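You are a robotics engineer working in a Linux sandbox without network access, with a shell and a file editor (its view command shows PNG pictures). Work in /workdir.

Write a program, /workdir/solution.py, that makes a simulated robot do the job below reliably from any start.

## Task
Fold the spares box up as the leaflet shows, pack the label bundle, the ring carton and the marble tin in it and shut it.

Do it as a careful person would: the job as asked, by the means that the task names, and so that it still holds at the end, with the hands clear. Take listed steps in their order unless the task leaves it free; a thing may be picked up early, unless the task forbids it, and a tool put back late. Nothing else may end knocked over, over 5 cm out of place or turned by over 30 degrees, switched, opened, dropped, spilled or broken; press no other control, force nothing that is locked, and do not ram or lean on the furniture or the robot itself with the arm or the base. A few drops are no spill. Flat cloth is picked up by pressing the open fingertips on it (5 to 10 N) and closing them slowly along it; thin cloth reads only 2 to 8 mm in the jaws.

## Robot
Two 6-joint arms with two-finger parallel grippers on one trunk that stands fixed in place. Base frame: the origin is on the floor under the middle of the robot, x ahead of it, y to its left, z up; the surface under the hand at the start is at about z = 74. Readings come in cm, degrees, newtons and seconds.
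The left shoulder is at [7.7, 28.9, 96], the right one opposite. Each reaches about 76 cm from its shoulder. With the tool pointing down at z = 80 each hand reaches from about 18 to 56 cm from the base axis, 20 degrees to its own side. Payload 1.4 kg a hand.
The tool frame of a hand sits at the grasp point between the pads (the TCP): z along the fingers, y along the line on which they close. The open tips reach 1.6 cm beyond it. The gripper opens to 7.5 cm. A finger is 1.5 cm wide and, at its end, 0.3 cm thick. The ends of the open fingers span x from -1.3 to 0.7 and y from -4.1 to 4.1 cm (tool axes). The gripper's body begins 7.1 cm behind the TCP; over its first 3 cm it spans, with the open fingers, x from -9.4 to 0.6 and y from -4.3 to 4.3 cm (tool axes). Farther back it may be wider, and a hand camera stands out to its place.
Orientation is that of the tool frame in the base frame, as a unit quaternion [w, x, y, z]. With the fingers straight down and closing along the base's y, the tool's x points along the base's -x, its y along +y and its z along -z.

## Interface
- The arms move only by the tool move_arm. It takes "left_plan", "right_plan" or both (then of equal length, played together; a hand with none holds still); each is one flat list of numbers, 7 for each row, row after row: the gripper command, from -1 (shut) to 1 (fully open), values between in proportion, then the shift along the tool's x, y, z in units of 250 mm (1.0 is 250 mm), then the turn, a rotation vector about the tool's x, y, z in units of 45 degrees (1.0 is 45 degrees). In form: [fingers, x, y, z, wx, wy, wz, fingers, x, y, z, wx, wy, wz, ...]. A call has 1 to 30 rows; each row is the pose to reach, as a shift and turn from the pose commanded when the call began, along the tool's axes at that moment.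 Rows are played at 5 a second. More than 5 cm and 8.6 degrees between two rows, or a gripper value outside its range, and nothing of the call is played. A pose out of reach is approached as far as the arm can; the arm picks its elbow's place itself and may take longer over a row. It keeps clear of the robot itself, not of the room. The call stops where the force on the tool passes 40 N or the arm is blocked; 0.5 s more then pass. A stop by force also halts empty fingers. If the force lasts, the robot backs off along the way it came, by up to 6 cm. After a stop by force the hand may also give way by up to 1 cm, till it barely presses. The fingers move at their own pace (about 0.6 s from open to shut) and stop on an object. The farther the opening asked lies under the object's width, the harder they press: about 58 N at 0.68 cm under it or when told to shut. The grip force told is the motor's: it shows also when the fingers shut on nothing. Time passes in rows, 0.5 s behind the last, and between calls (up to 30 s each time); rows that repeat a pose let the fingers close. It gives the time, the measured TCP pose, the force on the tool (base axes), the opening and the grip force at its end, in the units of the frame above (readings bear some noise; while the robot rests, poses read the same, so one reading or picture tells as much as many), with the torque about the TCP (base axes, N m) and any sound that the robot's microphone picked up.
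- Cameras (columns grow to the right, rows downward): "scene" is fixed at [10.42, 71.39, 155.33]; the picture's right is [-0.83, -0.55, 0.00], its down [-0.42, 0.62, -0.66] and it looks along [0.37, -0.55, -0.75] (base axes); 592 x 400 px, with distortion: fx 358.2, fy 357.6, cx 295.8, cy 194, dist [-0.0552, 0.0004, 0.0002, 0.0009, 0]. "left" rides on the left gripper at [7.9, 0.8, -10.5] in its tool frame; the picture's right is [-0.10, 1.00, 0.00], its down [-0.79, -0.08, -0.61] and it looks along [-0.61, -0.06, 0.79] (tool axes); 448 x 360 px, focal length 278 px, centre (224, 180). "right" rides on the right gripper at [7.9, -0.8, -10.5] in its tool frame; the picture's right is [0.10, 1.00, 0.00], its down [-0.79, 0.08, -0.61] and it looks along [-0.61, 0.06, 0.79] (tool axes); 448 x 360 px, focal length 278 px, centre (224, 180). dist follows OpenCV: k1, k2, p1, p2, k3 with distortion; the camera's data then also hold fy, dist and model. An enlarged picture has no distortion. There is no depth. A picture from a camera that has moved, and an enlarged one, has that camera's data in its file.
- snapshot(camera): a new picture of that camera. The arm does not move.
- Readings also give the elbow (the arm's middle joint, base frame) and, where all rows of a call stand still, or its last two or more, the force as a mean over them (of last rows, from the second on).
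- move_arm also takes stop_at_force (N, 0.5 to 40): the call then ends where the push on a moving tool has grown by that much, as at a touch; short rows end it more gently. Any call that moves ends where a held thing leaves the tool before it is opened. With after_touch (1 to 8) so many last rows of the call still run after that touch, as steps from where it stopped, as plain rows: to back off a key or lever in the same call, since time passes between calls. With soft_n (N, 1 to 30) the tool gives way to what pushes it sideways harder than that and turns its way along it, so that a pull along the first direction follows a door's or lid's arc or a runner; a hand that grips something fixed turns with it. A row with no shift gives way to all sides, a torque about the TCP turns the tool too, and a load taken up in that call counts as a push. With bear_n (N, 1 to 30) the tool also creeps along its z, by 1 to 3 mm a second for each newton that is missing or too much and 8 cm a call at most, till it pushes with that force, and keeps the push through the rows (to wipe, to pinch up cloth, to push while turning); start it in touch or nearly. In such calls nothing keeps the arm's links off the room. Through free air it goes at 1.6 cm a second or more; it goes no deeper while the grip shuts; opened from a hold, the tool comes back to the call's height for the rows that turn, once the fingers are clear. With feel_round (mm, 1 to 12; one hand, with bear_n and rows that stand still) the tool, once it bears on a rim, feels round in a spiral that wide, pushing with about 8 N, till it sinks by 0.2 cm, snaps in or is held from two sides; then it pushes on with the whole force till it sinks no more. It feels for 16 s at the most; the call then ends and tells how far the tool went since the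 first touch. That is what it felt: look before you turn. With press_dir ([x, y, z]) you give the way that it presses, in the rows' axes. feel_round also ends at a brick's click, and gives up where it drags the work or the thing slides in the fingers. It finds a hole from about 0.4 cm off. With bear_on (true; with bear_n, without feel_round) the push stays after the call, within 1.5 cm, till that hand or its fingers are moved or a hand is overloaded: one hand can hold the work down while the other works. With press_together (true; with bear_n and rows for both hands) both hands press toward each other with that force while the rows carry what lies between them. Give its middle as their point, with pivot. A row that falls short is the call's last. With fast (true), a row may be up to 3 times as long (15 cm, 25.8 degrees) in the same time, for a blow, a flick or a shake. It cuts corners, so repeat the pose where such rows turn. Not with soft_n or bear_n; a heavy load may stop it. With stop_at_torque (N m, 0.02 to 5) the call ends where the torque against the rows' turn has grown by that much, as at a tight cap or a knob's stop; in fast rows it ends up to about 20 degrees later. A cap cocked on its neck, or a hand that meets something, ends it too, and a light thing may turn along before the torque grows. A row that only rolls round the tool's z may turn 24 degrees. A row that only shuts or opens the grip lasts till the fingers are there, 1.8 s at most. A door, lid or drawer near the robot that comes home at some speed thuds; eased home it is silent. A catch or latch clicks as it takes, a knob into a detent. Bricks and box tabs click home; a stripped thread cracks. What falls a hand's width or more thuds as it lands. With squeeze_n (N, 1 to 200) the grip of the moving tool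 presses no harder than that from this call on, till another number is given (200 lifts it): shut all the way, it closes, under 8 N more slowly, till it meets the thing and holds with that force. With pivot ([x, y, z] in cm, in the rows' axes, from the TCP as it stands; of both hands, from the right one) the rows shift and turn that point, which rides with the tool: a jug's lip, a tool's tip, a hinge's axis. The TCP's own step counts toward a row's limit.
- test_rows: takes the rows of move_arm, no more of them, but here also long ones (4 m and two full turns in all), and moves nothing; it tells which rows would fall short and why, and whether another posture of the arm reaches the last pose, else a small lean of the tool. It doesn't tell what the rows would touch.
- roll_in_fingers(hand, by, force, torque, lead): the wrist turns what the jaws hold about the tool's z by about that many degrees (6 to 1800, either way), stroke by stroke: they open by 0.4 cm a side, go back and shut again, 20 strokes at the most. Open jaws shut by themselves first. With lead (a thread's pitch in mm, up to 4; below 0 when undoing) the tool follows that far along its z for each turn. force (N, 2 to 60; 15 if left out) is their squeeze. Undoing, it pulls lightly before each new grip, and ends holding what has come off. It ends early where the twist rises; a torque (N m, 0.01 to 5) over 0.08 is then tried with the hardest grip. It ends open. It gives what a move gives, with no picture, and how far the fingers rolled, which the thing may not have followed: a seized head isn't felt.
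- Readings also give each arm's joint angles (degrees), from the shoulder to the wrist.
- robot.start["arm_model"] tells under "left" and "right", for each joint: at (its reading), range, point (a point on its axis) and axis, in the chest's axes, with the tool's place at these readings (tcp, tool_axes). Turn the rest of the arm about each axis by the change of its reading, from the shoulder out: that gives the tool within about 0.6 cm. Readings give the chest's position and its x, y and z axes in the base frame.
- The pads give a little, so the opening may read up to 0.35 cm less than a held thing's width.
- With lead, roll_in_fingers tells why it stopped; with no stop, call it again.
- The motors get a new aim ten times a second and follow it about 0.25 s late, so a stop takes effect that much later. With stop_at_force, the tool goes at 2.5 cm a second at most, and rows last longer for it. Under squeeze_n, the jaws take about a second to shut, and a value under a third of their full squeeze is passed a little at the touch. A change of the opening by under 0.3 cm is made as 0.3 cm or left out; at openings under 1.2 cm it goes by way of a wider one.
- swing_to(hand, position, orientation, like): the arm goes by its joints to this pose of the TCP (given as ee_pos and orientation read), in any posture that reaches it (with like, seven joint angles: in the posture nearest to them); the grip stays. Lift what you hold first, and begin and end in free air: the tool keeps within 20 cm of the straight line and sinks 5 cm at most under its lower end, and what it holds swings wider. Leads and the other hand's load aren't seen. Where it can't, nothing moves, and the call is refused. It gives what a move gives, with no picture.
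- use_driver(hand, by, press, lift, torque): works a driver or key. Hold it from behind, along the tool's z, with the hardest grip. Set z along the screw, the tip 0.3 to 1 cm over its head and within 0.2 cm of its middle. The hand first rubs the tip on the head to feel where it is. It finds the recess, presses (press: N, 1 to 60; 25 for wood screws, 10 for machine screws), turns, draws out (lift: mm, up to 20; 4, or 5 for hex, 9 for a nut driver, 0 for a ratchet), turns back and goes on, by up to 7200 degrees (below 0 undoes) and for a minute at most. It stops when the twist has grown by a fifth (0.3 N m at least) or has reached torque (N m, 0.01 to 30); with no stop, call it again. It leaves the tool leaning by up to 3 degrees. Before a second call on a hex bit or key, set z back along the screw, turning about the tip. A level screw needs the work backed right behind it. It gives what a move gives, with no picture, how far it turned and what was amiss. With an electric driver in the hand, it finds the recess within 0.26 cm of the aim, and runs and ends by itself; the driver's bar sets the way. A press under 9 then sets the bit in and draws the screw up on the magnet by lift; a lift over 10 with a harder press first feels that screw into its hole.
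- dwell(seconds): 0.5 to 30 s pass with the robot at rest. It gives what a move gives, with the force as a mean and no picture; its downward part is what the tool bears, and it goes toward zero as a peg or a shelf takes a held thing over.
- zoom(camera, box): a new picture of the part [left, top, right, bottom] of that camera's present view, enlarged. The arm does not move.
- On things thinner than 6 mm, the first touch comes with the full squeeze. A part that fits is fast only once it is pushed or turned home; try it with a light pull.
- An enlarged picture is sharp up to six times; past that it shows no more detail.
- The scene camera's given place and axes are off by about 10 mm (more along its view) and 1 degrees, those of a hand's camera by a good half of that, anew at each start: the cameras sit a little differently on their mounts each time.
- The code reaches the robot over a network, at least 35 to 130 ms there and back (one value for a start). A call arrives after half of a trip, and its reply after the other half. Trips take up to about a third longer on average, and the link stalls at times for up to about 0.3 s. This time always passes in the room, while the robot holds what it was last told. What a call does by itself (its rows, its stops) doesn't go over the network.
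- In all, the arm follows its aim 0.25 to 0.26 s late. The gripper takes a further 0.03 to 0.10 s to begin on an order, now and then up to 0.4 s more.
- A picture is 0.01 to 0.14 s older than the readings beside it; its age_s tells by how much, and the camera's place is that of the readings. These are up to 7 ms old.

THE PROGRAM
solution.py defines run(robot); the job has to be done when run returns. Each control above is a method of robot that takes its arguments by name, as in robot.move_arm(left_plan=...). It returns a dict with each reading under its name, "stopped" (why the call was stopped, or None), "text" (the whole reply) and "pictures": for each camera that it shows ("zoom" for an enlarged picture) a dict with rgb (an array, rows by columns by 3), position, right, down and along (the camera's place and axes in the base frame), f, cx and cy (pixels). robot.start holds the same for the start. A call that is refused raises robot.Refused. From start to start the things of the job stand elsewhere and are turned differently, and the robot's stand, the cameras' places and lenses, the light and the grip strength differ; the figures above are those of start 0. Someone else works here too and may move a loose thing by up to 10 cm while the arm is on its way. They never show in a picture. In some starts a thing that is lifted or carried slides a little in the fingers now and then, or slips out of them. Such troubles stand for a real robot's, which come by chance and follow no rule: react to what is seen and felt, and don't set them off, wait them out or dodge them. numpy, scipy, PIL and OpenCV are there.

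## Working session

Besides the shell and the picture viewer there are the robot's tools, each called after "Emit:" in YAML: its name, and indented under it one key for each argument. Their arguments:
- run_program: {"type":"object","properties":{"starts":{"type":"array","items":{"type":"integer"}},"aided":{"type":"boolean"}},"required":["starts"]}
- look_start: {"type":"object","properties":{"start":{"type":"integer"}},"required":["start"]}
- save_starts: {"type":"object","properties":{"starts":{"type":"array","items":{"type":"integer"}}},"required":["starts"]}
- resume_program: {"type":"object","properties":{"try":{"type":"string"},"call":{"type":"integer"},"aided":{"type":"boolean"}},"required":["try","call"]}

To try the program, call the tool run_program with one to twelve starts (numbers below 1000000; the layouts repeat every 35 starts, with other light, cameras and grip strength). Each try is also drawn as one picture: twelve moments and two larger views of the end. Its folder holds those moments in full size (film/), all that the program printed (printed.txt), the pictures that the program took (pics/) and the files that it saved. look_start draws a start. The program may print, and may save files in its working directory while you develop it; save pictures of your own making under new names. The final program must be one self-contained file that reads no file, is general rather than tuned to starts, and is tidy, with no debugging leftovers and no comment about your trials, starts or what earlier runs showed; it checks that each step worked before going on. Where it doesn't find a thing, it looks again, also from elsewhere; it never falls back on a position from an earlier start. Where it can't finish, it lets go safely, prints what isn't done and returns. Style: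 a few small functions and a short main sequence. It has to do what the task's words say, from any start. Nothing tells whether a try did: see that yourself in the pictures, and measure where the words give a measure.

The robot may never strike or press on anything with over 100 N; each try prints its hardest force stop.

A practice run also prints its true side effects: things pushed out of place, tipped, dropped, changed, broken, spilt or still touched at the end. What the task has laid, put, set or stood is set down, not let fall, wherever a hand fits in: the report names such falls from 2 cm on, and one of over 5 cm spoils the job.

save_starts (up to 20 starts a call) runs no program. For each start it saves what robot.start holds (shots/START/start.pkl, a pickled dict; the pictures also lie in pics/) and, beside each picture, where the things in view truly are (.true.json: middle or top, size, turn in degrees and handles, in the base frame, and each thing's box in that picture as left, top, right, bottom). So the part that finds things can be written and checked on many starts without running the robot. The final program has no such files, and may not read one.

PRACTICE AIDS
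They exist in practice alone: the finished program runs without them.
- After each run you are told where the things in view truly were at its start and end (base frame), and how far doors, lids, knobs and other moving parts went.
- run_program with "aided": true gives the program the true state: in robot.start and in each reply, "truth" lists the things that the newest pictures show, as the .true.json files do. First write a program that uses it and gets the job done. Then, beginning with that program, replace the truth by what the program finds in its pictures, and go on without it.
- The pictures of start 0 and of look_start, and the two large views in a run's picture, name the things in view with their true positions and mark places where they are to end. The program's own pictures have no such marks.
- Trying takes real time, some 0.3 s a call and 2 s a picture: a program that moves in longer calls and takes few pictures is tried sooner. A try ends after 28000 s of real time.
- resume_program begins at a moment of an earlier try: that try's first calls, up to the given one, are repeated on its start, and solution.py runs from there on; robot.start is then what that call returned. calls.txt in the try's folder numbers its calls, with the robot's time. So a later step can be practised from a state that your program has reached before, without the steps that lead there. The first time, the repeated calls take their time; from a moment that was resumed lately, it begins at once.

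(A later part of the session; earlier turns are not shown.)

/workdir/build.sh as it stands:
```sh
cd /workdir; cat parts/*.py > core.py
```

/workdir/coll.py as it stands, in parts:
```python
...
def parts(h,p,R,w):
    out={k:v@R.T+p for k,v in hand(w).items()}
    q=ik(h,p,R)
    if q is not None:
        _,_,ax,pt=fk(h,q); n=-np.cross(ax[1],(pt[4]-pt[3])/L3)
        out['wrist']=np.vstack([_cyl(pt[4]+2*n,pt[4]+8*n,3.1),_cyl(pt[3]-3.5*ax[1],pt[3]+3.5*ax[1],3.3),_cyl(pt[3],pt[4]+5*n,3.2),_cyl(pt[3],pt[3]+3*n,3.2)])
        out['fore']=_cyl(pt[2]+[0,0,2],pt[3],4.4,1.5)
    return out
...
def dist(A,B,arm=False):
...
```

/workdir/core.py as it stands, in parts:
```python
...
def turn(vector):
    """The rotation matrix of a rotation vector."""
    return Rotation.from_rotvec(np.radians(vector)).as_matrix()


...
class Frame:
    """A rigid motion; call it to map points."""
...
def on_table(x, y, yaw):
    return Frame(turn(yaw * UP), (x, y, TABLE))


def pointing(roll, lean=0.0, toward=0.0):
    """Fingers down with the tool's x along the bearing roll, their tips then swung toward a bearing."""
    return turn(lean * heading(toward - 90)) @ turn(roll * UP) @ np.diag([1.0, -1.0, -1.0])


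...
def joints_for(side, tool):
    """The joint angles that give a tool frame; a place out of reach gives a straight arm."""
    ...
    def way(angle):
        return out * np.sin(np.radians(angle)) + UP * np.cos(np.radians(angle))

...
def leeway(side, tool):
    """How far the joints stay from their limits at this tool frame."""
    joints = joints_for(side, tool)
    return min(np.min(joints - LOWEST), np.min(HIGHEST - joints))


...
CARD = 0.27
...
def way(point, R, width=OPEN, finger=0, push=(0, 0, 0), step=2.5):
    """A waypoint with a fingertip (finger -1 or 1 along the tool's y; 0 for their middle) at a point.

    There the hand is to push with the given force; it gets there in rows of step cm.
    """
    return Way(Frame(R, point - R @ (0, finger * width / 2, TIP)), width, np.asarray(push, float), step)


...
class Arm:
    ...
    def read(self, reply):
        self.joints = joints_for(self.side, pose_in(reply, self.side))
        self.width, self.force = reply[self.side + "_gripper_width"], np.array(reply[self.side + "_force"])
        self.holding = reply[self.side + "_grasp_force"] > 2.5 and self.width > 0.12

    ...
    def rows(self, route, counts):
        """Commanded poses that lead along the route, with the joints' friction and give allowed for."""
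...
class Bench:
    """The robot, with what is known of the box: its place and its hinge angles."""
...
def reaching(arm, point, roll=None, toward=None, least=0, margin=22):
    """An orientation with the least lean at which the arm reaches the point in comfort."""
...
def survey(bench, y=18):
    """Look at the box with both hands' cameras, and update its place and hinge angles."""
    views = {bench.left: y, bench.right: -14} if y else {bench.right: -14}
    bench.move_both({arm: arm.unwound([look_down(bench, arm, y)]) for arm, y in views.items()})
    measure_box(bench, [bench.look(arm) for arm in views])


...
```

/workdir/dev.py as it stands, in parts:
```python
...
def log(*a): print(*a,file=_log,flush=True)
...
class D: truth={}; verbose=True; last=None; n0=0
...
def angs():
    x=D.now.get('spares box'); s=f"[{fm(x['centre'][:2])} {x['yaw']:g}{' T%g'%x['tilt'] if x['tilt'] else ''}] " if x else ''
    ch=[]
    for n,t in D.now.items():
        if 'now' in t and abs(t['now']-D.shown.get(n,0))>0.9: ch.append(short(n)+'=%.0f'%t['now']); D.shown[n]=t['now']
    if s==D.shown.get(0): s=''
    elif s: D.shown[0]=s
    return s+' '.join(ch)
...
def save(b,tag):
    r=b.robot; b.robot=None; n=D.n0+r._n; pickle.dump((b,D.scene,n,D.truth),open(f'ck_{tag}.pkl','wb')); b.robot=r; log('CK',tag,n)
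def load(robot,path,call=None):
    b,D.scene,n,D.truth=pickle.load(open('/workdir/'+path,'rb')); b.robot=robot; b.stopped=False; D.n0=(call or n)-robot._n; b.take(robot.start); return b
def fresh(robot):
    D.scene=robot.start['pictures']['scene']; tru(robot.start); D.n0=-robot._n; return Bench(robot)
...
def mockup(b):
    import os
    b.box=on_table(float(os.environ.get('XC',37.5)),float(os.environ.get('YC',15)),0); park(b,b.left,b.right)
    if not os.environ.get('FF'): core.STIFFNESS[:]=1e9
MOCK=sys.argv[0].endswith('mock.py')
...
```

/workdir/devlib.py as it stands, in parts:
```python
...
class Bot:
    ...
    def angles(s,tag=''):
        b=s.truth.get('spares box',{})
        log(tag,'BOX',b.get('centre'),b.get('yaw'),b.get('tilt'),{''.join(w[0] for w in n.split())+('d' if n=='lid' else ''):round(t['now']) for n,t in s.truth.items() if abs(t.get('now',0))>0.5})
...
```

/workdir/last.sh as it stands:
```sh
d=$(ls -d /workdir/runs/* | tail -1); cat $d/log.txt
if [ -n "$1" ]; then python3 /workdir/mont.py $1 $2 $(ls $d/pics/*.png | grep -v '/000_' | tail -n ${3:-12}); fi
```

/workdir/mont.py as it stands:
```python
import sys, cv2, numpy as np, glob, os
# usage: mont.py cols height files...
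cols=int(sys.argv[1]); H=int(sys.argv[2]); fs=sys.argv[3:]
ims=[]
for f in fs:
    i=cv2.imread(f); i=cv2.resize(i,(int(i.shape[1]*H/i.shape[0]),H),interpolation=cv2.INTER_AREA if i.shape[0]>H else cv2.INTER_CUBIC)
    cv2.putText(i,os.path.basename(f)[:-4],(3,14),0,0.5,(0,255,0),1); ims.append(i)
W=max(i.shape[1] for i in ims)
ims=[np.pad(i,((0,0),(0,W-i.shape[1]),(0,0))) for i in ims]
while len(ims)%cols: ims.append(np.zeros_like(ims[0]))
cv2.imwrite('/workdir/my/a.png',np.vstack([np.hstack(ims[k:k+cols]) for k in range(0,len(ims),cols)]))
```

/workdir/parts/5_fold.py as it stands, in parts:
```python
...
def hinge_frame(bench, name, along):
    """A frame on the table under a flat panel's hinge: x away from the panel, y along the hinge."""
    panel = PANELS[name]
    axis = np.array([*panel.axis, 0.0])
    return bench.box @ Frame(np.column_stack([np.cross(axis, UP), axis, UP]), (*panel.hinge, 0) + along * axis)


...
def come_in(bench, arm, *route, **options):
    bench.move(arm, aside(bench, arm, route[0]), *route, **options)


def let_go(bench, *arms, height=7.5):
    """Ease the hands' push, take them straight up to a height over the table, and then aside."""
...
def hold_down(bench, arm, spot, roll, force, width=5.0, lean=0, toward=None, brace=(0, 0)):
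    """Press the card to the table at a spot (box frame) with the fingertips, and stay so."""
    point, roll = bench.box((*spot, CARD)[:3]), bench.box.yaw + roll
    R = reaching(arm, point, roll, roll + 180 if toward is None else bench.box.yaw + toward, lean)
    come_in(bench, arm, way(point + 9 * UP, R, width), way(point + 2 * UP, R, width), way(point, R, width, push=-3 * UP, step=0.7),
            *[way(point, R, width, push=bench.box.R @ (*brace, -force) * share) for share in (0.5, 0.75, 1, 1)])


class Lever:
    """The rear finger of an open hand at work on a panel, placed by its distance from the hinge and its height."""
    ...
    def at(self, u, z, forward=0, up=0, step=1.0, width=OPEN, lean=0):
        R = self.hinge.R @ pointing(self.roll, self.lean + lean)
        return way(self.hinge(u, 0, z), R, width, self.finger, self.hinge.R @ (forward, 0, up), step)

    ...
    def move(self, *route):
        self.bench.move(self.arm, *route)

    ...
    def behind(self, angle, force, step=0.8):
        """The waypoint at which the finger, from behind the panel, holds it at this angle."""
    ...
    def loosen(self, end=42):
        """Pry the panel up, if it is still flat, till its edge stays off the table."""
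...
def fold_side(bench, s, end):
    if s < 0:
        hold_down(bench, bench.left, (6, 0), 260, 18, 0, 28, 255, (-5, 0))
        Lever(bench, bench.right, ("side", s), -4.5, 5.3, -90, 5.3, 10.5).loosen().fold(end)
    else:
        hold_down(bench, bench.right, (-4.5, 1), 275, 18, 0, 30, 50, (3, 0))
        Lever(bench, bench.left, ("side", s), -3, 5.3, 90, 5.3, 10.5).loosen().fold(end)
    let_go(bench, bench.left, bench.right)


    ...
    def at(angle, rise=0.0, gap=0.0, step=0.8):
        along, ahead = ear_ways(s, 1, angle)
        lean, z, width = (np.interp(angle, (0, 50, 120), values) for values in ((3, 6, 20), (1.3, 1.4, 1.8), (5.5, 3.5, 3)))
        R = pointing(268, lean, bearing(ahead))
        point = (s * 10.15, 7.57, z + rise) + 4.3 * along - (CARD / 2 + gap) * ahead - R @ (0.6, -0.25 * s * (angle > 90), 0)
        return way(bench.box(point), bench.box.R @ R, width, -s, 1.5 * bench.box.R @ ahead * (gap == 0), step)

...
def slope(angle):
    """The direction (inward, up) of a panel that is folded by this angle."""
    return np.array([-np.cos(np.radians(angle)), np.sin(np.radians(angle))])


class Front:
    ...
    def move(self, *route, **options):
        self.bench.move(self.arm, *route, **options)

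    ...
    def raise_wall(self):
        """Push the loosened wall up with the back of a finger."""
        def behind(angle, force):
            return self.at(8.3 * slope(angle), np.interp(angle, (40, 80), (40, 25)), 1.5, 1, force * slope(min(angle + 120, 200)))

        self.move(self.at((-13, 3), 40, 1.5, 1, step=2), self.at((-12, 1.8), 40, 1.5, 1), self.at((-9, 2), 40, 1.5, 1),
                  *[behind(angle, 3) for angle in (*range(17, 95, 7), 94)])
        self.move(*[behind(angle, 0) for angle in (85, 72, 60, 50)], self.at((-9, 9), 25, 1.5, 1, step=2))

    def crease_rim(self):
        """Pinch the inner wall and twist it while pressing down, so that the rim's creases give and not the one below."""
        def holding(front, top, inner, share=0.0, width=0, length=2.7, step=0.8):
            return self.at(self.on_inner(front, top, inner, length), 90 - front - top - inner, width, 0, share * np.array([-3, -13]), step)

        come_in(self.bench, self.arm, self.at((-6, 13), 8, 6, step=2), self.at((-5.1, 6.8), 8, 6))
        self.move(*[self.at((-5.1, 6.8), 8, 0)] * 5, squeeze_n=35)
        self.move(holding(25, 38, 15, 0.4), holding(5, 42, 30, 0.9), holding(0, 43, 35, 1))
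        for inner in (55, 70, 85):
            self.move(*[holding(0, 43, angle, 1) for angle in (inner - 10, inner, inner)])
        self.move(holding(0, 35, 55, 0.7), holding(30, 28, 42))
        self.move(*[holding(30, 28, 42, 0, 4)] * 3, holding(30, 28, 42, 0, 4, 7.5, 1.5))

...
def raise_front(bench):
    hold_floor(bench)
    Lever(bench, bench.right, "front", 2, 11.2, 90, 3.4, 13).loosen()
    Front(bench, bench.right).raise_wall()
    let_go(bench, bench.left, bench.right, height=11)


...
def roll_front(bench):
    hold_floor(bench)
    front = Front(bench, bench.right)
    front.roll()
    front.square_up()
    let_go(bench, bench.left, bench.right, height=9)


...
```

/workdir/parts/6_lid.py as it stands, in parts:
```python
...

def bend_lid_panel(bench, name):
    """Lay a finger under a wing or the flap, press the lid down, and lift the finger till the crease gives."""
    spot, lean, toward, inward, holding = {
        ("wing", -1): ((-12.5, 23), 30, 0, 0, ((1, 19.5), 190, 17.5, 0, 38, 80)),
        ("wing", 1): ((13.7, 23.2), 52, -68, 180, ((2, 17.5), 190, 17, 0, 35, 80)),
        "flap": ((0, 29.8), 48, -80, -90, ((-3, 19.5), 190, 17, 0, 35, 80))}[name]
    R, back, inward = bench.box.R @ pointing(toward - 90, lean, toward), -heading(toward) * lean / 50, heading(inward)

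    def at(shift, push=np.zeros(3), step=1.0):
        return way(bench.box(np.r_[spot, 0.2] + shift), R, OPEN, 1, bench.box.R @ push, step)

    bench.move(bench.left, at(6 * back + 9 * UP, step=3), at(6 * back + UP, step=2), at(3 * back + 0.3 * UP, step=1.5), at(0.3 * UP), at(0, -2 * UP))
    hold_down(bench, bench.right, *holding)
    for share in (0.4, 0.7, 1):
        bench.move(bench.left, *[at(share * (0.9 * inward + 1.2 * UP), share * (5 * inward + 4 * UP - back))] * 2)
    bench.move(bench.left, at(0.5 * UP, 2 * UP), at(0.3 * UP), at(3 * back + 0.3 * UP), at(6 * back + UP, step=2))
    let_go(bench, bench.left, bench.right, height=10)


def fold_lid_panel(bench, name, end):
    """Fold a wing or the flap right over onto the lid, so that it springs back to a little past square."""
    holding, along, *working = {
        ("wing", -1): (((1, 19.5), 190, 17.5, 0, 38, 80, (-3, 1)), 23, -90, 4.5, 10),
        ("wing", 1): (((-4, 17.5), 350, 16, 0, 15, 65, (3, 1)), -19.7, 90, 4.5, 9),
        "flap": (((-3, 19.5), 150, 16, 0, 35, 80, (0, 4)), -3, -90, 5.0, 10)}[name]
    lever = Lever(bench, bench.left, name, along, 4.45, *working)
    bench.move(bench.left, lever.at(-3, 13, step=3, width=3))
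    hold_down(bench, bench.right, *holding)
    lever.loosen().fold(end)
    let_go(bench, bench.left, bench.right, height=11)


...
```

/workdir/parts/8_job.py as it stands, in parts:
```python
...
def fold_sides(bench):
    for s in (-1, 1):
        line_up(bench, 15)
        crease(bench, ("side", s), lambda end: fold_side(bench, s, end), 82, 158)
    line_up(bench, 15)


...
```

```bash
cd /workdir; python3 - <<'EOF'
p='/workdir/parts/5_fold.py'; s=open(p).read()
old=s[s.index("        def behind(angle, force):\n            return self.at(8.3"):s.index("    def crease_rim(self):")]
new='''        def behind(angle, force):
            return self.at(8.3 * slope(angle), np.interp(angle, (40, 80), (40, 25)), 0, 0, force * slope(min(angle + 120, 200)))

        self.move(self.at((-13.5, 3), 40, 0, step=2), *[self.at((-12.5, 0.9), 40, 0)] * 2, self.at((-9.5, 1), 40, 0),
                  *[behind(angle, 3) for angle in (*range(10, 95, 7), 94)])
        self.move(*[behind(angle, 0) for angle in (85, 72, 60, 50)], self.at((-9, 9), 25, 0, step=2))

'''
s=s.replace(old,new)
s=s.replace('''    Lever(bench, bench.right, "front", 2, 11.2, 90, 3.4, 13).loosen()
''','''    if bench.angles.get("top", 0) < 14:
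        Lever(bench, bench.right, "front", 2, 11.2, 90, 3.4, 13).loosen()
''')
s=s.replace('''        self.move(self.at((-13.5, 3), 40, 0, step=2), *[self.at((-12.5, 0.9), 40, 0)] * 2,''','''        self.move(self.at((-13.5, 5), 40, 0, step=2), *[self.at((-12.5, 0.9), 40, 0)] * 2,''')
open(p,'w').write(s)
p='/workdir/parts/8_job.py'; s=open(p).read()
s=s.replace("fold_side(bench, s, end), 82, 158)","fold_side(bench, s, end), 80, 161 + 2 * s)")
open(p,'w').write(s)
EOF
sh build.sh
cat > solution.py <<'EOF'
import sys; sys.path.insert(0,'/workdir')
from dev import *
core.measure_box=measure_cheat
@guard
def run(robot):
    b=fresh(robot); mockup(b)
    for yaw,x in ((0,37.5),(-4,37),(4,37),(-3,39)):
        b.box=on_table(x,15,yaw); print('--',yaw,x)
        print('near'); fold_side(b,-1,160); print('far'); fold_side(b,1,160)
        if yaw==0: print('front'); raise_front(b); b.angles['top']=30; raise_front(b); roll_front(b); b.angles={}
EOF
FF=1 GAP=2.5 python3 mock.py 17; tail -3 tmp/log.txt; cat coll.py
```

```text
-- 0 37.5
near
call 8 hands 2.3 5 fore wrist
call 9 hands 2.1 4 fore wrist
call 11 hands 1.7 18 fore wrist
call 12 hands 1.8 0 fore wrist
call 16 hands 2.3 4 fore wrist
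far
front
-- -4 37
near
call 73 hands 2.1 12 fore wrist
call 74 hands 1.8 5 fore wrist
call 75 hands 1.5 4 fore wrist
call 77 hands 1.0 18 fore wrist
call 78 hands 1.1 0 fore wrist
call 82 hands 1.8 4 fore wrist
far
-- 4 37
near
far
-- -3 39
near
call 133 hands 1.8 10 fore wrist
call 137 hands 1.4 12 fore wrist
call 138 hands 1.2 5 fore wrist
call 139 hands 0.9 4 fore wrist
call 140 hands 2.1 0 fore wrist
call 141 hands 0.6 14 fore wrist
call 142 hands 0.7 0 fore wrist
call 143 hands 2.4 0 fore wrist
call 146 hands 1.0 4 fore wrist
call 147 hands 1.9 0 fore wrist
far
start 17 calls 163
wait 
162 fold l 9.9,3.0,4.6 e0.0,-0.0,0.0 F-0,0,-0 w3.0 
163 let_go l 4.0,14.2,9.4 e0.0,0.0,0.0 F-0,0,-0 w3.0 r -3.4,-16.8,9.6 e0.0,0.0,0.0 F1,1,-0 w0.0 
import numpy as np
from kin import *
from scipy.spatial import cKDTree
def _box(x,y,z,d=0.7):
    g=[np.linspace(a,b,max(2,int((b-a)/d)+2)) for a,b in (x,y,z)]
    return np.stack(np.meshgrid(*g),-1).reshape(-1,3)
def _cyl(a,b,r,d=0.8):
    a,b=np.array(a,float),np.array(b,float); z=(b-a)/np.linalg.norm(b-a); x=np.cross(z,[0.3,0.5,0.81]); x/=np.linalg.norm(x); y=np.cross(z,x)
    t=np.linspace(0,2*np.pi,int(6.3*r/d)+3,endpoint=False); s=np.linspace(0,1,int(np.linalg.norm(b-a)/d)+2)
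    return (a+s[:,None,None]*(b-a)+r*(np.cos(t)[None,:,None]*x+np.sin(t)[None,:,None]*y)).reshape(-1,3)
H=[0,1,2.5,4.5,6,7,7.6]; XB=[-.7,-1.9,-3.2,-5,-7,-9.6,-9.6]; TH=[.25,.42,.7,1.5,2.1,2.4,2.4]
def finger(w,s):
    P=[]
    for h in np.linspace(0,7.6,20):
        xs=np.linspace(np.interp(h,H,XB),0.6,int((0.6-np.interp(h,H,XB))/0.5)+2)
        for y in (0,np.interp(h,H,TH)): P+=[(x,s*(w/2+y),1.6-h) for x in xs]
    return np.array(P)
_c={}
def hand(w):
    w=round(w*4)/4
    if w not in _c: _c[w]=dict(fp=finger(w,1),fm=finger(w,-1),body=np.vstack([_box((-9.5,.6),(-4.3,4.3),(-8.7,-7.1)),_box((-9.6,.6),(-2.4-w/2,2.4+w/2),(-7.1,-6)),_cyl((-4.43,0,-8.7),(-4.43,0,-18.5),2.9),_box((-9.5,-7.3),(-1.7,1.7),(-11,-8.7))]),
        cam=np.vstack([_box((7.2,10.2),(-2,2),(-13.4,-10.4)),_cyl((-1.5,0,-12),(8,0,-12),.5)]))
    return _c[w]
def parts(h,p,R,w):
    out={k:v@R.T+p for k,v in hand(w).items()}
    q=ik(h,p,R)
    if q is not None:
        _,_,ax,pt=fk(h,q); n=-np.cross(ax[1],(pt[4]-pt[3])/L3)
        out['wrist']=np.vstack([_cyl(pt[4]+2*n,pt[4]+8*n,3.1),_cyl(pt[3]-3.5*ax[1],pt[3]+3.5*ax[1],3.3),_cyl(pt[3],pt[4]+5*n,3.2),_cyl(pt[3],pt[3]+3*n,3.2)])
        out['fore']=_cyl(pt[2]+[0,0,2],pt[3],4.4,1.5)
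    return out
ARM=('wrist','fore'); PAD=2.0
def dist(A,B,arm=False):
    best=(99,)
    for k,a in A.items():
        t=cKDTree(a)
        for l,b in B.items():
            if arm and not (k in ARM or l in ARM): continue
            d=t.query(b,distance_upper_bound=best[0]+PAD+.1)[0].min()-PAD*(k in ARM or l in ARM)
            if d<best[0]: best=(d,k,l)
    return best
def split(h,p,R,w):
    P=parts(h,p,R,w); return np.vstack([v for k,v in P.items() if k not in ARM]),np.vstack([v for k,v in P.items() if k in ARM])
def trees(L):
    return [cKDTree(np.unique((np.vstack([x[i] for x in L])/.5).round(),axis=0)*.5) for i in (0,1)]
def gap(T,X,top=6,arm=False):
    return min(top,*[T[i].query(X[j][::3],distance_upper_bound=top+PAD)[0].min()-PAD*(i or j) for i in (0,1) for j in (0,1) if i or j or not arm])
```

```bash
cd /workdir; cat > t22.py <<'EOF'
import sys,os,pickle,itertools; sys.path.insert(0,'/workdir'); os.chdir('/workdir/tmp')
from core import *; import coll, core
st=pickle.load(open('/workdir/shots/17/start.pkl','rb'))
class R: start=st
b=Bench(R)
def cmd(arm,w):
    arm.goal=w; arm.joints=joints_for(arm.side,w.tool); arm.command=w.tool; arm.slack=np.zeros(6)
    return arm.rows([w],[1])[-1]
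res=[]
for yaw,x in ((-4,38.5),):
  b.box=on_table(x,15,yaw)
  for along in (-4.5,-5.5):
    L=Lever(b,b.right,("side",-1),along,5.3,-90,5.3,10.5); print(L.hinge.t-b.box.t)
    W=[L.at(2-5.3,8,width=3),L.at(1-5.3,3.5,width=5),L.at(-5.3,0,10.5,0),L.at(-4.2,3.2,10,0),L.behind(60,5.3),L.behind(100,6),L.behind(160,6)]
    RP=[coll.parts('right',p.t,p.R,w) for p,w in [cmd(b.right,w) for w in W]]
    for spot,lean,toward,roll in itertools.product(((6,0),(6,2),(6,4),(7.5,2)),(28,36,44),(255,270,285),(260,)):
        point=b.box(*spot,CARD); Rr=reaching(b.left,point,yaw+roll,yaw+toward,lean)
        p,w=cmd(b.left,way(point,Rr,0,push=b.box.R@(-5,0,-18))); A=coll.parts('left',p.t,p.R,0)
        g=min(coll.dist(A,B,True)[0] for B in RP); h=min(coll.dist(A,B)[0] for B in RP)
        print(along,spot,lean,toward,'%.1f %.1f'%(g,h),'lee %.0f'%leeway('left',p),end=' | ')
        if toward==285: print()
EOF
python3 t22.py
```

```text
[-10.43917924  -3.78101002   0.        ]
-4.5 (6, 0) 28 255 0.7 0.7 lee 40 | -4.5 (6, 0) 28 270 0.6 0.2 lee 39 | -4.5 (6, 0) 28 285 -0.2 -0.2 lee 37 | 
-4.5 (6, 0) 36 255 1.7 1.7 lee 39 | -4.5 (6, 0) 36 270 1.7 0.7 lee 42 | -4.5 (6, 0) 36 285 0.8 0.1 lee 39 | 
-4.5 (6, 0) 44 255 2.3 2.3 lee 35 | -4.5 (6, 0) 44 270 2.6 1.6 lee 45 | -4.5 (6, 0) 44 285 1.7 0.1 lee 40 | 
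-4.5 (6, 2) 28 255 2.0 2.0 lee 40 | -4.5 (6, 2) 28 270 1.9 0.3 lee 42 | -4.5 (6, 2) 28 285 1.2 0.1 lee 41 | 
-4.5 (6, 2) 36 255 2.9 2.9 lee 37 | -4.5 (6, 2) 36 270 3.0 1.3 lee 46 | -4.5 (6, 2) 36 285 2.3 0.2 lee 43 | 
-4.5 (6, 2) 44 255 3.4 3.4 lee 32 | -4.5 (6, 2) 44 270 3.9 2.0 lee 49 | -4.5 (6, 2) 44 285 3.2 0.3 lee 44 | 
-4.5 (6, 4) 28 255 3.2 2.9 lee 38 | -4.5 (6, 4) 28 270 3.3 0.9 lee 45 | -4.5 (6, 4) 28 285 2.6 0.1 lee 44 | 
-4.5 (6, 4) 36 255 3.9 3.9 lee 35 | -4.5 (6, 4) 36 270 4.3 1.7 lee 49 | -4.5 (6, 4) 36 285 3.7 0.2 lee 46 | 
-4.5 (6, 4) 44 255 4.3 4.3 lee 30 | -4.5 (6, 4) 44 270 5.1 2.3 lee 48 | -4.5 (6, 4) 44 285 4.6 0.3 lee 48 | 
-4.5 (7.5, 2) 28 255 2.0 2.0 lee 37 | -4.5 (7.5, 2) 28 270 2.0 1.6 lee 42 | -4.5 (7.5, 2) 28 285 1.4 0.1 lee 41 | 
-4.5 (7.5, 2) 36 255 2.7 2.7 lee 34 | -4.5 (7.5, 2) 36 270 3.1 2.7 lee 45 | -4.5 (7.5, 2) 36 285 2.4 0.3 lee 42 | 
-4.5 (7.5, 2) 44 255 3.0 3.0 lee 29 | -4.5 (7.5, 2) 44 270 3.8 3.5 lee 48 | -4.5 (7.5, 2) 44 285 3.3 0.4 lee 44 | 
[-10.50893572  -4.77857407   0.        ]
-5.5 (6, 0) 28 255 1.6 1.6 lee 40 | -5.5 (6, 0) 28 270 1.4 0.2 lee 39 | -5.5 (6, 0) 28 285 0.7 0.1 lee 37 | 
-5.5 (6, 0) 36 255 2.6 2.6 lee 39 | -5.5 (6, 0) 36 270 2.6 1.0 lee 42 | -5.5 (6, 0) 36 285 1.7 0.0 lee 39 | 
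-5.5 (6, 0) 44 255 3.1 3.1 lee 35 | -5.5 (6, 0) 44 270 3.5 2.0 lee 45 | -5.5 (6, 0) 44 285 2.7 0.2 lee 40 | 
-5.5 (6, 2) 28 255 2.9 2.5 lee 40 | -5.5 (6, 2) 28 270 2.8 0.6 lee 42 | -5.5 (6, 2) 28 285 2.1 0.1 lee 41 | 
-5.5 (6, 2) 36 255 3.8 3.8 lee 37 | -5.5 (6, 2) 36 270 3.9 1.6 lee 46 | -5.5 (6, 2) 36 285 3.2 0.2 lee 43 | 
-5.5 (6, 2) 44 255 4.3 4.3 lee 32 | -5.5 (6, 2) 44 270 4.8 2.2 lee 49 | -5.5 (6, 2) 44 285 4.1 0.3 lee 44 | 
-5.5 (6, 4) 28 255 4.1 3.0 lee 38 | -5.5 (6, 4) 28 270 4.2 1.1 lee 45 | -5.5 (6, 4) 28 285 3.5 0.1 lee 44 | 
-5.5 (6, 4) 36 255 4.8 4.3 lee 35 | -5.5 (6, 4) 36 270 5.2 1.9 lee 49 | -5.5 (6, 4) 36 285 4.7 0.1 lee 46 | 
-5.5 (6, 4) 44 255 5.3 5.1 lee 30 | -5.5 (6, 4) 44 270 6.0 2.6 lee 48 | -5.5 (6, 4) 44 285 4.5 0.9 lee 48 | 
-5.5 (7.5, 2) 28 255 2.9 2.9 lee 37 | -5.5 (7.5, 2) 28 270 2.9 2.0 lee 42 | -5.5 (7.5, 2) 28 285 2.3 0.1 lee 41 | 
-5.5 (7.5, 2) 36 255 3.6 3.6 lee 34 | -5.5 (7.5, 2) 36 270 4.0 3.0 lee 45 | -5.5 (7.5, 2) 36 285 3.4 0.4 lee 42 | 
-5.5 (7.5, 2) 44 255 3.9 3.9 lee 29 | -5.5 (7.5, 2) 44 270 4.8 3.7 lee 48 | -5.5 (7.5, 2) 44 285 4.2 0.5 lee 44 | 
```

```bash
cd /workdir; cat parts/4_cal.py
```

```text
# ---------------------------------------------------------------- finding the blank and gauging the arms

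FINGERTIPS = np.array([[0.55, -3.97, 1.4], [0.55, 3.97, 1.4]])
PARKED = {"left": (31, 39, 91), "right": (31, -34, 91)}
GAUGE_VIEWS = {
    "left": [(50, 22, 81, 165, 30, -100), (33, 32, 81, 140, 35, 110), (31, 35, 84, 100, 25, -40), (31, 7, 84, 85, 30, -70),
             (32, -2, 84, 125, 25, 40), (30, 15, 81, 200, 35, -140), (35, 18, 81, 245, 25, 60), (44, 35, 87, 270, 15, 110)],
    "right": [(49, -16, 88, 245, 25, 100), (42, 1, 82, 295, 25, 130), (30, -5, 80, 320, 35, 110), (29, -8, 83, 275, 25, 70),
              (36, -13, 83, 225, 25, 60), (34, 2, 82, 240, 30, 0), (40, 14, 80, 220, 30, 100), (31, 9, 85, 155, 10, 40)],
}


def park(bench, *arms):
    """Take the hands up and then back to their own sides."""
    routes = {}
    for arm in arms:
        tool, place = arm.goal.tool, np.array(PARKED[arm.side])
        routes[arm] = [way(np.r_[tool(0, 0, TIP)[:2], max(tool.t[2], 86)], tool.R, arm.goal.width),
                       way(place, pointing(bearing(place - SHOULDER[arm.side]) + 180), step=3)]
    bench.move_both(routes)


def sight(bench, arm, picture, sweep):
    """Where the picture of the flat blank puts the arm's camera in the box frame, and how firmly; None if unclear."""
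    rough, frames = aim_camera(picture, bench.box.inv @ arm.camera, sweep), folded({})
    x, information, matched = fit_edges(picture, lambda x: (nudged(rough, x), frames), [2] * 3 + [4] * 3, (14, 8, 5, 3, 3))
    if len(matched) < 60:
        return None
    doubt = np.linalg.inv(information + 1e-3 * np.eye(6)) + np.diag([0.08] * 3 + [0.15] * 3) ** 2
    return arm.joints, nudged(rough, x), np.linalg.cholesky(np.linalg.inv(doubt)).T


def solve_flaws(bench, arm, sights, pictures, box_spread):
    """Fit the arm's flaws and the box's place to these sights; gives the number of sights that agree."""
    tips = fingertip_pixels(pictures) if len(pictures) > 5 else None
    spread = np.r_[FLAW_SPREAD, box_spread * np.array([1, 1, 2])]

    def box_at(x):
        return on_table(*(bench.box.t[:2] + x[16:18]), bench.box.yaw + x[18])

    def misses(x):
        mount, parts = nudged(arm.mount, x[6:12]), []
        for joints, seen, weight in sights:
            camera = box_at(x).inv @ true_tool(arm.side, joints, x) @ mount
            parts.append(weight @ np.r_[camera.t - seen.t, turned(camera.R @ seen.R.T)])
        if tips is not None:
            parts.append(1.5 * (pixels(pictures[0], mount.inv(FINGERTIPS)) - tips).ravel())
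        return np.concatenate(parts + [x / spread])

    x = np.r_[arm.flaws, 0, 0, 0]
    for loss in ("soft_l1", "cauchy"):
        x = least_squares(misses, x, loss=loss, f_scale=1.5, x_scale=spread, ftol=1e-3).x
    agreeing = np.sum(np.abs(misses(x)[:6 * len(sights)]).reshape(-1, 6).max(1) < 8)
    arm.flaws, bench.box = x[:16], box_at(x)
    arm.goal = arm.goal._replace(tool=arm.tool)
    return agreeing


def gauge(bench, arm, box_spread):
    """Look at the flat blank from many sides to learn where the hand truly is."""
    sights, pictures = [], []
    for view in GAUGE_VIEWS[arm.side]:
        bench.move(arm, way(np.array(view[:3]), pointing(*view[3:])))
        pictures.append(bench.look(arm))
        seen = sight(bench, arm, pictures[-1], 10 if len(sights) < 3 else 5)
        if seen:
            sights.append(seen)
            agreeing = solve_flaws(bench, arm, sights, pictures, box_spread)
    if len(sights) < 5 or agreeing < 5:
        raise Stuck(f"the {arm.side} hand's camera doesn't make out the blank")


def reaching(arm, point, roll=None, toward=None, least=0, margin=22):
    """An orientation with the least lean at which the arm reaches the point in comfort."""
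    outward = bearing(point - SHOULDER[arm.side])
    for lean in range(least, 50, 3):
        R = pointing(outward + 180 if roll is None else roll, lean, outward if toward is None else toward)
        if joints_for(arm.side, Frame(t=-arm.flaws[12:15]) @ way(point, R).tool)[2] > LOWEST[2] + margin:
            break
    return R


def view_blank(bench, arm, box_spread=2.5):
    """Look down on the flat blank; tells whether it lies about where expected."""
    point = bench.box(-3, 9, 17) if arm.side == "left" else bench.box(-3, -15, 15)
    point[0] = max(point[0], 31)
    bench.move(arm, way(point, reaching(arm, point, margin=35), step=3))
    picture = bench.look(arm)
    seen = sight(bench, arm, picture, 10)
    return seen is not None and solve_flaws(bench, arm, [seen], [picture], box_spread) == 1


def find_blank(bench):
    pictures = bench.robot.start["pictures"]
    for attempt in range(3):
        guesses = [search_blank(picture, stated_camera(picture)) for picture in pictures.values()]
        for bench.box, score in sorted(guesses, key=lambda guess: -guess[1]):
            if score > 0.3 and abs(bench.box.yaw) < 70 and view_blank(bench, bench.left):
                return
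        bench.move(bench.left, way(np.array([34 + 5 * attempt, 26 - 12 * attempt, 96]), pointing(180)))
        pictures = {camera: bench.picture(camera) for camera in ("scene", "left")}
    raise Stuck("the box's blank wasn't found")


def slide(bench, spots, target, press=7):
    """Slide the card to a new place under the shut fingers, which press on spots of it (box frame)."""
    places = [bench.box.toward(target, share) for share in np.linspace(0, 1, 6)]

    def at(arm, box, height, push=(0, 0, 0), step=1.0):
        return way(box(*spots[arm], height), reaching(arm, box(*spots[arm], 4)), 0, 0, push, step)

    bench.move_both({arm: [at(arm, places[0], 8, step=3), at(arm, places[0], 2, step=2), at(arm, places[0], 0, -4 * UP, 0.7)]
                     for arm in spots})
    routes = {}
    for arm, spot in spots.items():
        level, shift = arm.tip()[2] - TABLE, target(*spot, 0) - bench.box(*spot, 0)
        push = press * (0.6 * shift / max(np.linalg.norm(shift), 1.0) - UP)
        routes[arm] = [at(arm, places[0], level, -press * UP)] + [at(arm, box, level, push) for box in places + places[-1:] * 2]
    bench.move_both(routes, in_step=True)
    bench.move_both({arm: [Way(arm.tool, 0, -2 * UP, 1), Way(Frame(t=8 * UP) @ arm.tool, 0, np.zeros(3), 2)] for arm in spots})
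    bench.box = target


def lay_out(bench, target):
    """Bring the flat blank to where both hands can work on it."""
    for attempt in range(4):
        if np.linalg.norm((bench.box.t - target.t) * (1, 0.5, 0)) < 0.8 and abs(bench.box.yaw - target.yaw) < 2.5:
            return
        if attempt == 0:
            park(bench, bench.left)
            view_blank(bench, bench.right, 0.1)
        slide(bench, {arm: (np.clip(1.2 * (32 - bench.box(0, y, 0)[0]), 0, 7.5), y)
                      for arm, y in ((bench.left, 18), (bench.right, -16.3))}, target)
        park(bench, bench.right)
        if not view_blank(bench, bench.left):
            raise Stuck("the blank was lost from sight")
```

```bash
cd /workdir; grep -n "raise_lid" -A12 runs/08[67]*/solution.py | head -5; ls runs/086_start17 runs/087_start17; git -C /workdir log --oneline 2>/dev/null | head -2; python3 - <<'EOF'
p='/workdir/parts/5_fold.py'; s=open(p).read()
s=s.replace("hold_down(bench, bench.left, (6, 0), 260, 18, 0, 28, 255, (-5, 0))","hold_down(bench, bench.left, (6, 2.5), 260, 18, 0, 32, 255, (-5, 0))")
open(p,'w').write(s)
p='/workdir/parts/6_lid.py'; s=open(p).read()
open('/workdir/my/6_lid_shovel.py','w').write(s)
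old=s[s.index("def bend_lid_panel"):s.index("def fold_lid_panel")]
new='''def loosen_wing(bench, s):
    """Hold a wing flat and tip the box up about its crease, so that the wing's edge stays off the table afterwards."""
    hinge, right = hinge_frame(bench, ("wing", s), 0), bench.right

    def at(angle, width=0, rise=0.0, step=1.2):
        box = hinge @ Frame(turn((0, -angle, 0))) @ hinge.inv @ bench.box
        return way(box(1 - 3 * s, -7.55, 2.8 + rise), box.R @ pointing(180, 7 + 15 * s), width, step=step)

    come_in(bench, right, at(0, 4, 6, 2.5), at(0, 4))
    hold_down(bench, bench.left, (s * 11.4, 22), 180 - 90 * s, 14, 0)
    bench.move(right, *[at(0)] * 5, squeeze_n=35)
    bench.move(right, *map(at, (8, 16, 24, 32, 40, 48, 48, 48)))
    bench.move(right, *map(at, (40, 30, 20, 10, 4, 0)))
    let_go(bench, bench.left, right, height=9)


'''
s=s.replace(old,new)
s=s.replace("(((1, 19.5), 190, 17.5, 0, 38, 80, (-3, 1)), 23, -90, 4.5, 10)","(((1, 19.5), 190, 15, 0, 38, 80, (-3, 1)), 23, -90, 4.5, 10)")
open(p,'w').write(s)
EOF
sh build.sh
cat > solution.py <<'EOF'
import sys; sys.path.insert(0,'/workdir')
from dev import *
core.measure_box=measure_cheat
@guard
def run(robot):
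    if MOCK: b=fresh(robot); mockup(b)
    else: b=load(robot,'runs/088_start12/ck_shifted.pkl',209); D.now=dict(D.truth); angs(); D.seen=dict(D.shown)
    for s in (-1,1):
        loosen_wing(b,s); survey(b,33); b.angles[('wing',s)]=max(9,b.angles.get(('wing',s),0)); fold_lid_panel(b,('wing',s),174); survey(b,33)
    fold_lid_panel(b,'flap',106); survey(b,33); save(b,'panels')
EOF
YC=3 XC=37.2 FF=1 GAP=2.0 python3 mock.py 17; tail -3 tmp/log.txt
```

```text
runs/086_start17/solution.py:22:    raise_lid(b)
runs/086_start17/solution.py-23-    cheat(b); state(); save(b,'raised')
runs/086_start17/solution.py-24-    if not MOCK and b.angles['back']<15: return
runs/086_start17/solution.py-25-    shut_lid(b); cheat(b); b.wait(25); cheat(b); state()
runs/086_start17:
calls.txt
ck_ears.pkl
ck_raised.pkl
film
film.png
log.txt
pics
pics.pkl
printed.txt
solution.py

runs/087_start17:
calls.txt
film
film.png
log.txt
pics
pics.pkl
printed.txt
solution.py
call 28 limit right 1.0 13 [41. -4. 84.] [31. 66. 39. 87. 81. 29.]
call 29 limit right 1.0 0 [44. -3. 81.] [29. 76. 23. 87. 80. 28.]
start 17 calls 68
64 fold l -3.0,28.0,3.0 e0.0,0.0,0.0 F0,0,-0 w6.0 
65 let_go l -3.0,28.0,11.0 e0.0,0.0,0.0 F0,0,-0 w6.0 r -2.5,-16.3,11.0 e0.0,0.0,0.0 F1,1,-0 w0.0 
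CK panels 68
```

```bash
cd /workdir; sed -i 's/pointing(180, 7 + 15 \* s)/pointing(180, 13 + 19 * s)/' parts/6_lid.py; sh build.sh; YC=3 XC=37.2 FF=1 GAP=2.0 python3 mock.py 17;  YC=3 XC=38.5 GAP=2.0 python3 mock.py 17
```

```text
call 28 limit right 1.0 16 [43. -3. 85.] [30. 69. 29. 87. 82. 29.]
call 29 limit right 1.0 1 [43. -3. 87.] [31. 65. 31. 87. 84. 31.]
start 17 calls 68
call 21 hands 0.6 10 cam cam
call 28 limit right 1.0 15 [43. -4. 85.] [30. 67. 32. 87. 84. 29.]
call 29 limit right 1.0 0 [45. -3. 83.] [30. 74. 23. 87. 84. 30.]
start 17 calls 68
```

Emit:
resume_program:
  try: "088_start12"
  call: 209
  aided: true

```text
start 12: the program ran to its end; ended at 514 s after 5 calls; force stops 0; side effects: sp box left dust is still touched; picture: runs/101_start12/film.png
truly, at the start (base frame, cm): spares box middle [37.0, 8.7, 74.1], turned -16.0 degrees; label bundle middle [49.8, -15.4, 74.9], turned -49.0 degrees; spares box inside top [37.1, 8.8, 74.3], turned -16.0 degrees; ring carton middle [26.5, -29.8, 75.0], turned 70.0 degrees; marble tin middle [33.3, -19.5, 75.0], turned 25.0 degrees; spindle gear middle [38.9, -33.5, 77.5], turned -90.0 degrees; spares box left front ear middle [21.8, 2.2, 74.1], turned to -0.0 degrees (shut 90.0, open 0.0); spares box left side middle [24.7, 12.3, 74.1], turned to 0.0 degrees (shut 90.0, open 0.0); spares box inner wall middle [32.4, -7.2, 74.1], turned to -0.0 degrees (shut 90.0, open 0.0); spindle gear middle [47.4, -33.5, 77.5], turned -90.0 degrees; spares box front wall middle [34.0, -1.5, 74.1], turned to -0.0 degrees (shut 90.0, open 0.0); spares box wall top middle [33.2, -4.3, 74.1], turned to -0.0 degrees (shut 90.0, open 0.0); big gear middle [29.4, -41.5, 77.0], turned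 -90.0 degrees; spares box left back ear middle [27.7, 22.4, 74.1], turned to 0.0 degrees (shut 90.0, open 0.0); idler gear middle [40.4, -42.5, 75.4], turned -90.0 degrees; spares box right front ear middle [46.3, -5.0, 74.1], turned to -0.0 degrees (shut 90.0, open 0.0)
truly, at the end (base frame, cm): spares box middle [38.3, 4.3, 74.2], turned 0.0 degrees; label bundle middle [49.8, -15.4, 74.9], turned -49.0 degrees; spares box inside top [38.3, 4.4, 74.3], turned 0.0 degrees; ring carton middle [26.5, -29.8, 75.0], turned 70.0 degrees; marble tin middle [33.3, -19.5, 75.0], turned 25.0 degrees; spares box left lid wing middle [26.5, 25.2, 74.1], turned to -0.0 degrees (shut 90.0, open 0.0); spares box wall top middle [38.3, -3.4, 79.5], turned to 89.9 degrees (shut 90.0, open 0.0); spares box inner wall middle [38.3, -3.0, 76.8], turned to 89.4 degrees (shut 90.0, open 0.0); spares box right side middle [48.5, 4.3, 76.8], turned to 89.3 degrees (shut 90.0, open 0.0); spares box lid middle [38.2, 24.9, 74.1], turned to 0.0 degrees (shut 90.0, open 0.0); spares box lid flap middle [38.2, 34.5, 74.2], turned to 0.0 degrees (shut 90.0, open 0.0); spares box left side middle [28.1, 4.2, 76.8], turned to 89.3 degrees (shut 90.0, open 0.0); spares box left back ear middle [31.0, 11.7, 76.8], turned to 92.5 degrees (shut 90.0, open 0.0); spares box right back ear middle [45.5, 11.9, 76.8], turned to 88.3 degrees (shut 90.0, open 0.0); spares box back wall middle [38.3, 14.8, 74.2], turned to -0.0 degrees (shut 90.0, open 0.0); spares box right lid wing middle [50.0, 25.2, 74.2], turned to 0.1 degrees (shut 90.0, open 0.0)
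truly, parts that move: spares box left front ear turns from 90 (shut) to 0 (open) degrees: -0 at the start, -0 to -0 on the way, -0 at the end; spares box left side turns from 90 (shut) to 0 (open) degrees: 0 at the start, 0 to 89.3 on the way, 89.3 at the end; spares box inner wall turns from 90 (shut) to 0 (open) degrees: -0 at the start, -0 to 89.5 on the way, 89.4 at the end; spares box front wall turns from 90 (shut) to 0 (open) degrees: -0 at the start, -0 to 90 on the way, 89.5 at the end; spares box wall top turns from 90 (shut) to 0 (open) degrees: -0 at the start, -0 to 91.1 on the way, 89.9 at the end; spares box left back ear turns from 90 (shut) to 0 (open) degrees: 0 at the start, 0 to 92.5 on the way, 92.5 at the end; spares box right front ear turns from 90 (shut) to 0 (open) degrees: -0 at the start, -0 to -0 on the way, -0 at the end; spares box lid flap turns from 90 (shut) to 0 (open) degrees: 0 at the start, 0 to 0 on the way, 0 at the end
```

```bash
cd /workdir; ./last.sh | cut -c1-130
```

```text
210 come_in r 3.6,-7.3,2.4 e-0.4,0.2,-0.4 F0,1,1 w4.0 
212 come_in l -12.4,22.5,-0.2 e-1.0,0.5,-0.5 F1,-0,15 w0.0 
213 loosen_wi r 3.7,-7.9,2.7 e-0.3,-0.4,-0.1 F2,0,0 w0.9 iw=90
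STUCK stopped in row 7 (right hand): the held thing left the tool; the commanded pose is now the measured one []
run:9 loosen_wing:1044 move:514 mb:36 move_both:529 Stuck('stopped in row 7 (right hand): the held thing left the tool; the comman
```

View /workdir/runs/101_start12/film.png

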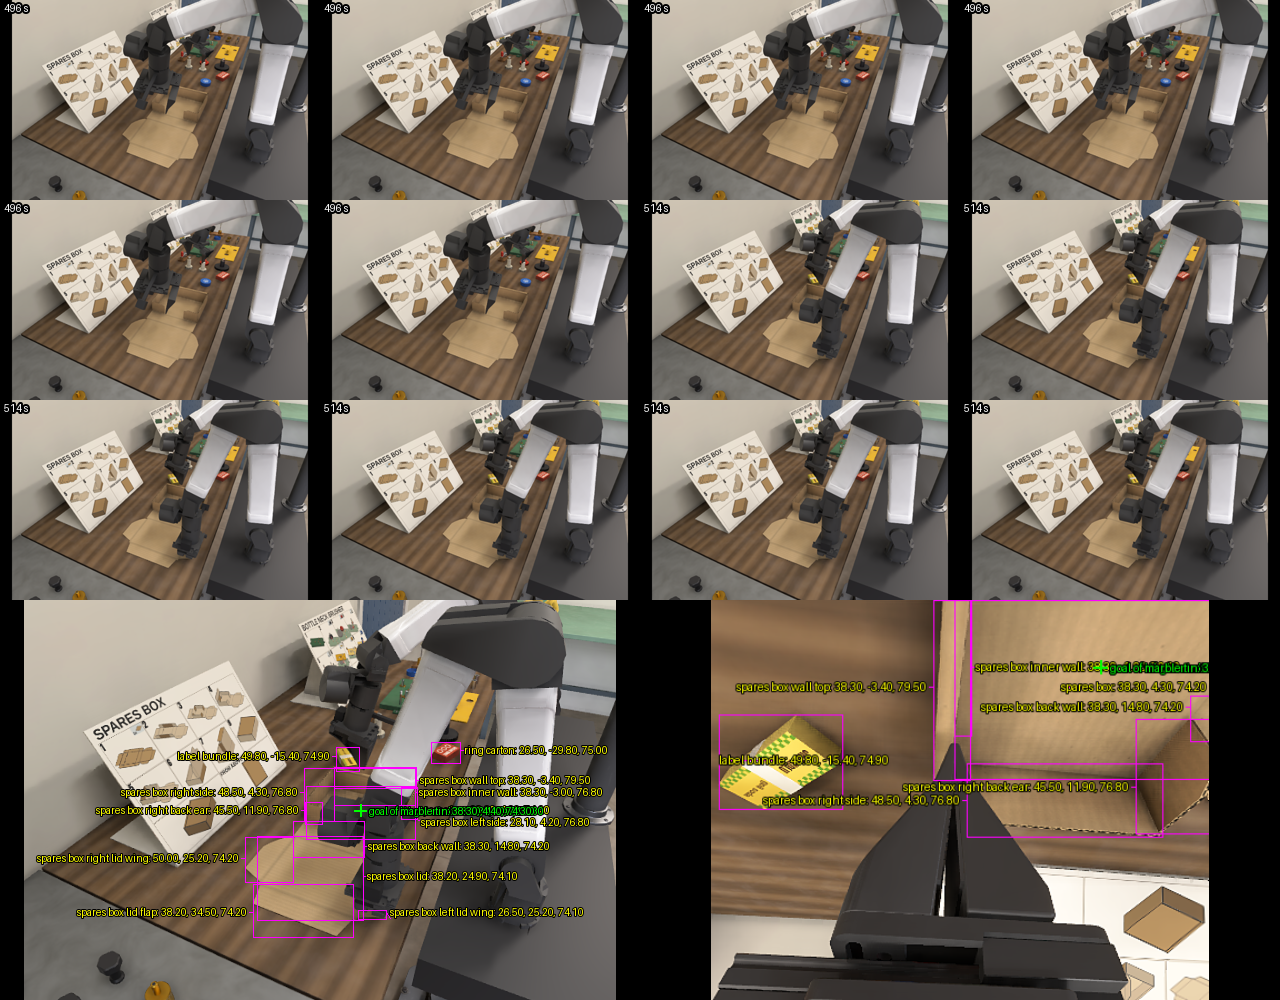

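```bash
cd /workdir; cat > solution.py <<'EOF'
import sys; sys.path.insert(0,'/workdir')
from dev import *
core.measure_box=measure_cheat
def loosen_wing(bench, s):
    hinge, right = hinge_frame(bench, ("wing", s), 0), bench.right
    def at(angle, width=0, rise=0.0, step=1.2):
        box = hinge @ Frame(turn((0, -angle, 0))) @ hinge.inv @ bench.box
        return way(box(1 - 3 * s, -7.55, 2.8 + rise), box.R @ pointing(180, 13 + 19 * s), width, step=step)
    come_in(bench, right, at(0, 4, 6, 2.5), at(0, 4))
    hold_down(bench, bench.left, (s * 11.4, 22), 180 - 90 * s, 14, 0)
    bench.move(right, *[at(0)] * 5, squeeze_n=35)
    for a in (2,4,6,9,12,16,24,32,40,48):
        bench.move(right, at(a), at(a)); log(D.last['right_grasp_force'],D.last['right_moment'],D.last['left_force'])
    bench.move(right, *map(at, (40, 30, 20, 10, 4, 0)))
    let_go(bench, bench.left, right, height=9)
@guard
def run(robot):
    b=load(robot,'runs/088_start12/ck_shifted.pkl',209); D.now=dict(D.truth); angs(); D.seen=dict(D.shown)
    loosen_wing(b,-1); survey(b,33)
EOF
```

```text
(no output)
```

Emit:
resume_program:
  try: "088_start12"
  call: 209
  aided: true

```text
start 12: the program ran to its end; ended at 539 s after 20 calls; force stops 0; side effects: none; picture: runs/102_start12/film.png
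truly, at the start (base frame, cm): spares box middle [37.0, 8.7, 74.1], turned -16.0 degrees; label bundle middle [49.8, -15.4, 74.9], turned -49.0 degrees; spares box inside top [37.1, 8.8, 74.3], turned -16.0 degrees; ring carton middle [26.5, -29.8, 75.0], turned 70.0 degrees; marble tin middle [33.3, -19.5, 75.0], turned 25.0 degrees; spindle gear middle [38.9, -33.5, 77.5], turned -90.0 degrees; spares box left front ear middle [21.8, 2.2, 74.1], turned to -0.0 degrees (shut 90.0, open 0.0); spares box left side middle [24.7, 12.3, 74.1], turned to 0.0 degrees (shut 90.0, open 0.0); spares box inner wall middle [32.4, -7.2, 74.1], turned to -0.0 degrees (shut 90.0, open 0.0); spindle gear middle [47.4, -33.5, 77.5], turned -90.0 degrees; spares box front wall middle [34.0, -1.5, 74.1], turned to -0.0 degrees (shut 90.0, open 0.0); spares box wall top middle [33.2, -4.3, 74.1], turned to -0.0 degrees (shut 90.0, open 0.0); big gear middle [29.4, -41.5, 77.0], turned -90.0 degrees; spares box left back ear middle [27.7, 22.4, 74.1], turned to 0.0 degrees (shut 90.0, open 0.0); idler gear middle [40.4, -42.5, 75.4], turned -90.0 degrees; spares box right front ear middle [46.3, -5.0, 74.1], turned to -0.0 degrees (shut 90.0, open 0.0)
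truly, at the end (base frame, cm): spares box middle [38.6, 4.5, 74.2], turned 1.0 degrees; label bundle middle [49.8, -15.4, 74.9], turned -49.0 degrees; spares box inside top [38.6, 4.6, 74.3], turned 1.0 degrees; ring carton middle [26.5, -29.8, 75.0], turned 70.0 degrees; marble tin middle [33.3, -19.5, 75.0], turned 25.0 degrees; spares box wall top middle [38.8, -3.2, 79.5], turned to 89.9 degrees (shut 90.0, open 0.0); spares box front wall middle [38.8, -3.5, 76.8], turned to 89.5 degrees (shut 90.0, open 0.0); spares box inner wall middle [38.8, -2.8, 76.8], turned to 89.4 degrees (shut 90.0, open 0.0); spares box left front ear middle [31.5, -3.3, 76.8], turned to 89.6 degrees (shut 90.0, open 0.0); spares box lid flap middle [38.1, 34.7, 74.2], turned to 0.0 degrees (shut 90.0, open 0.0); spares box lid middle [38.3, 25.1, 74.1], turned to 0.0 degrees (shut 90.0, open 0.0); spares box left side middle [28.5, 4.3, 76.8], turned to 89.3 degrees (shut 90.0, open 0.0); spares box right side middle [48.8, 4.6, 76.8], turned to 89.3 degrees (shut 90.0, open 0.0); spares box left lid wing middle [26.6, 25.2, 74.5], turned to 8.6 degrees (shut 90.0, open 0.0); spares box right lid wing middle [50.0, 25.6, 74.2], turned to 0.0 degrees (shut 90.0, open 0.0); filling nozzle middle [40.9, 58.0, 76.5], turned -90.0 degrees
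truly, parts that move: spares box left front ear turns from 90 (shut) to 0 (open) degrees: -0 at the start, -0 to 89.6 on the way, 89.6 at the end; spares box left side turns from 90 (shut) to 0 (open) degrees: 0 at the start, 0 to 89.3 on the way, 89.3 at the end; spares box inner wall turns from 90 (shut) to 0 (open) degrees: -0 at the start, -0 to 89.8 on the way, 89.4 at the end; spares box front wall turns from 90 (shut) to 0 (open) degrees: -0 at the start, -0 to 90.2 on the way, 89.5 at the end; spares box wall top turns from 90 (shut) to 0 (open) degrees: -0 at the start, -0 to 91.2 on the way, 89.9 at the end; spares box left back ear turns from 90 (shut) to 0 (open) degrees: 0 at the start, 0 to 92.5 on the way, 92.5 at the end; spares box right front ear turns from 90 (shut) to 0 (open) degrees: -0 at the start, -0 to -0 on the way, -0 at the end; spares box lid flap turns from 90 (shut) to 0 (open) degrees: 0 at the start, 0 to 0 on the way, 0 at the end
```

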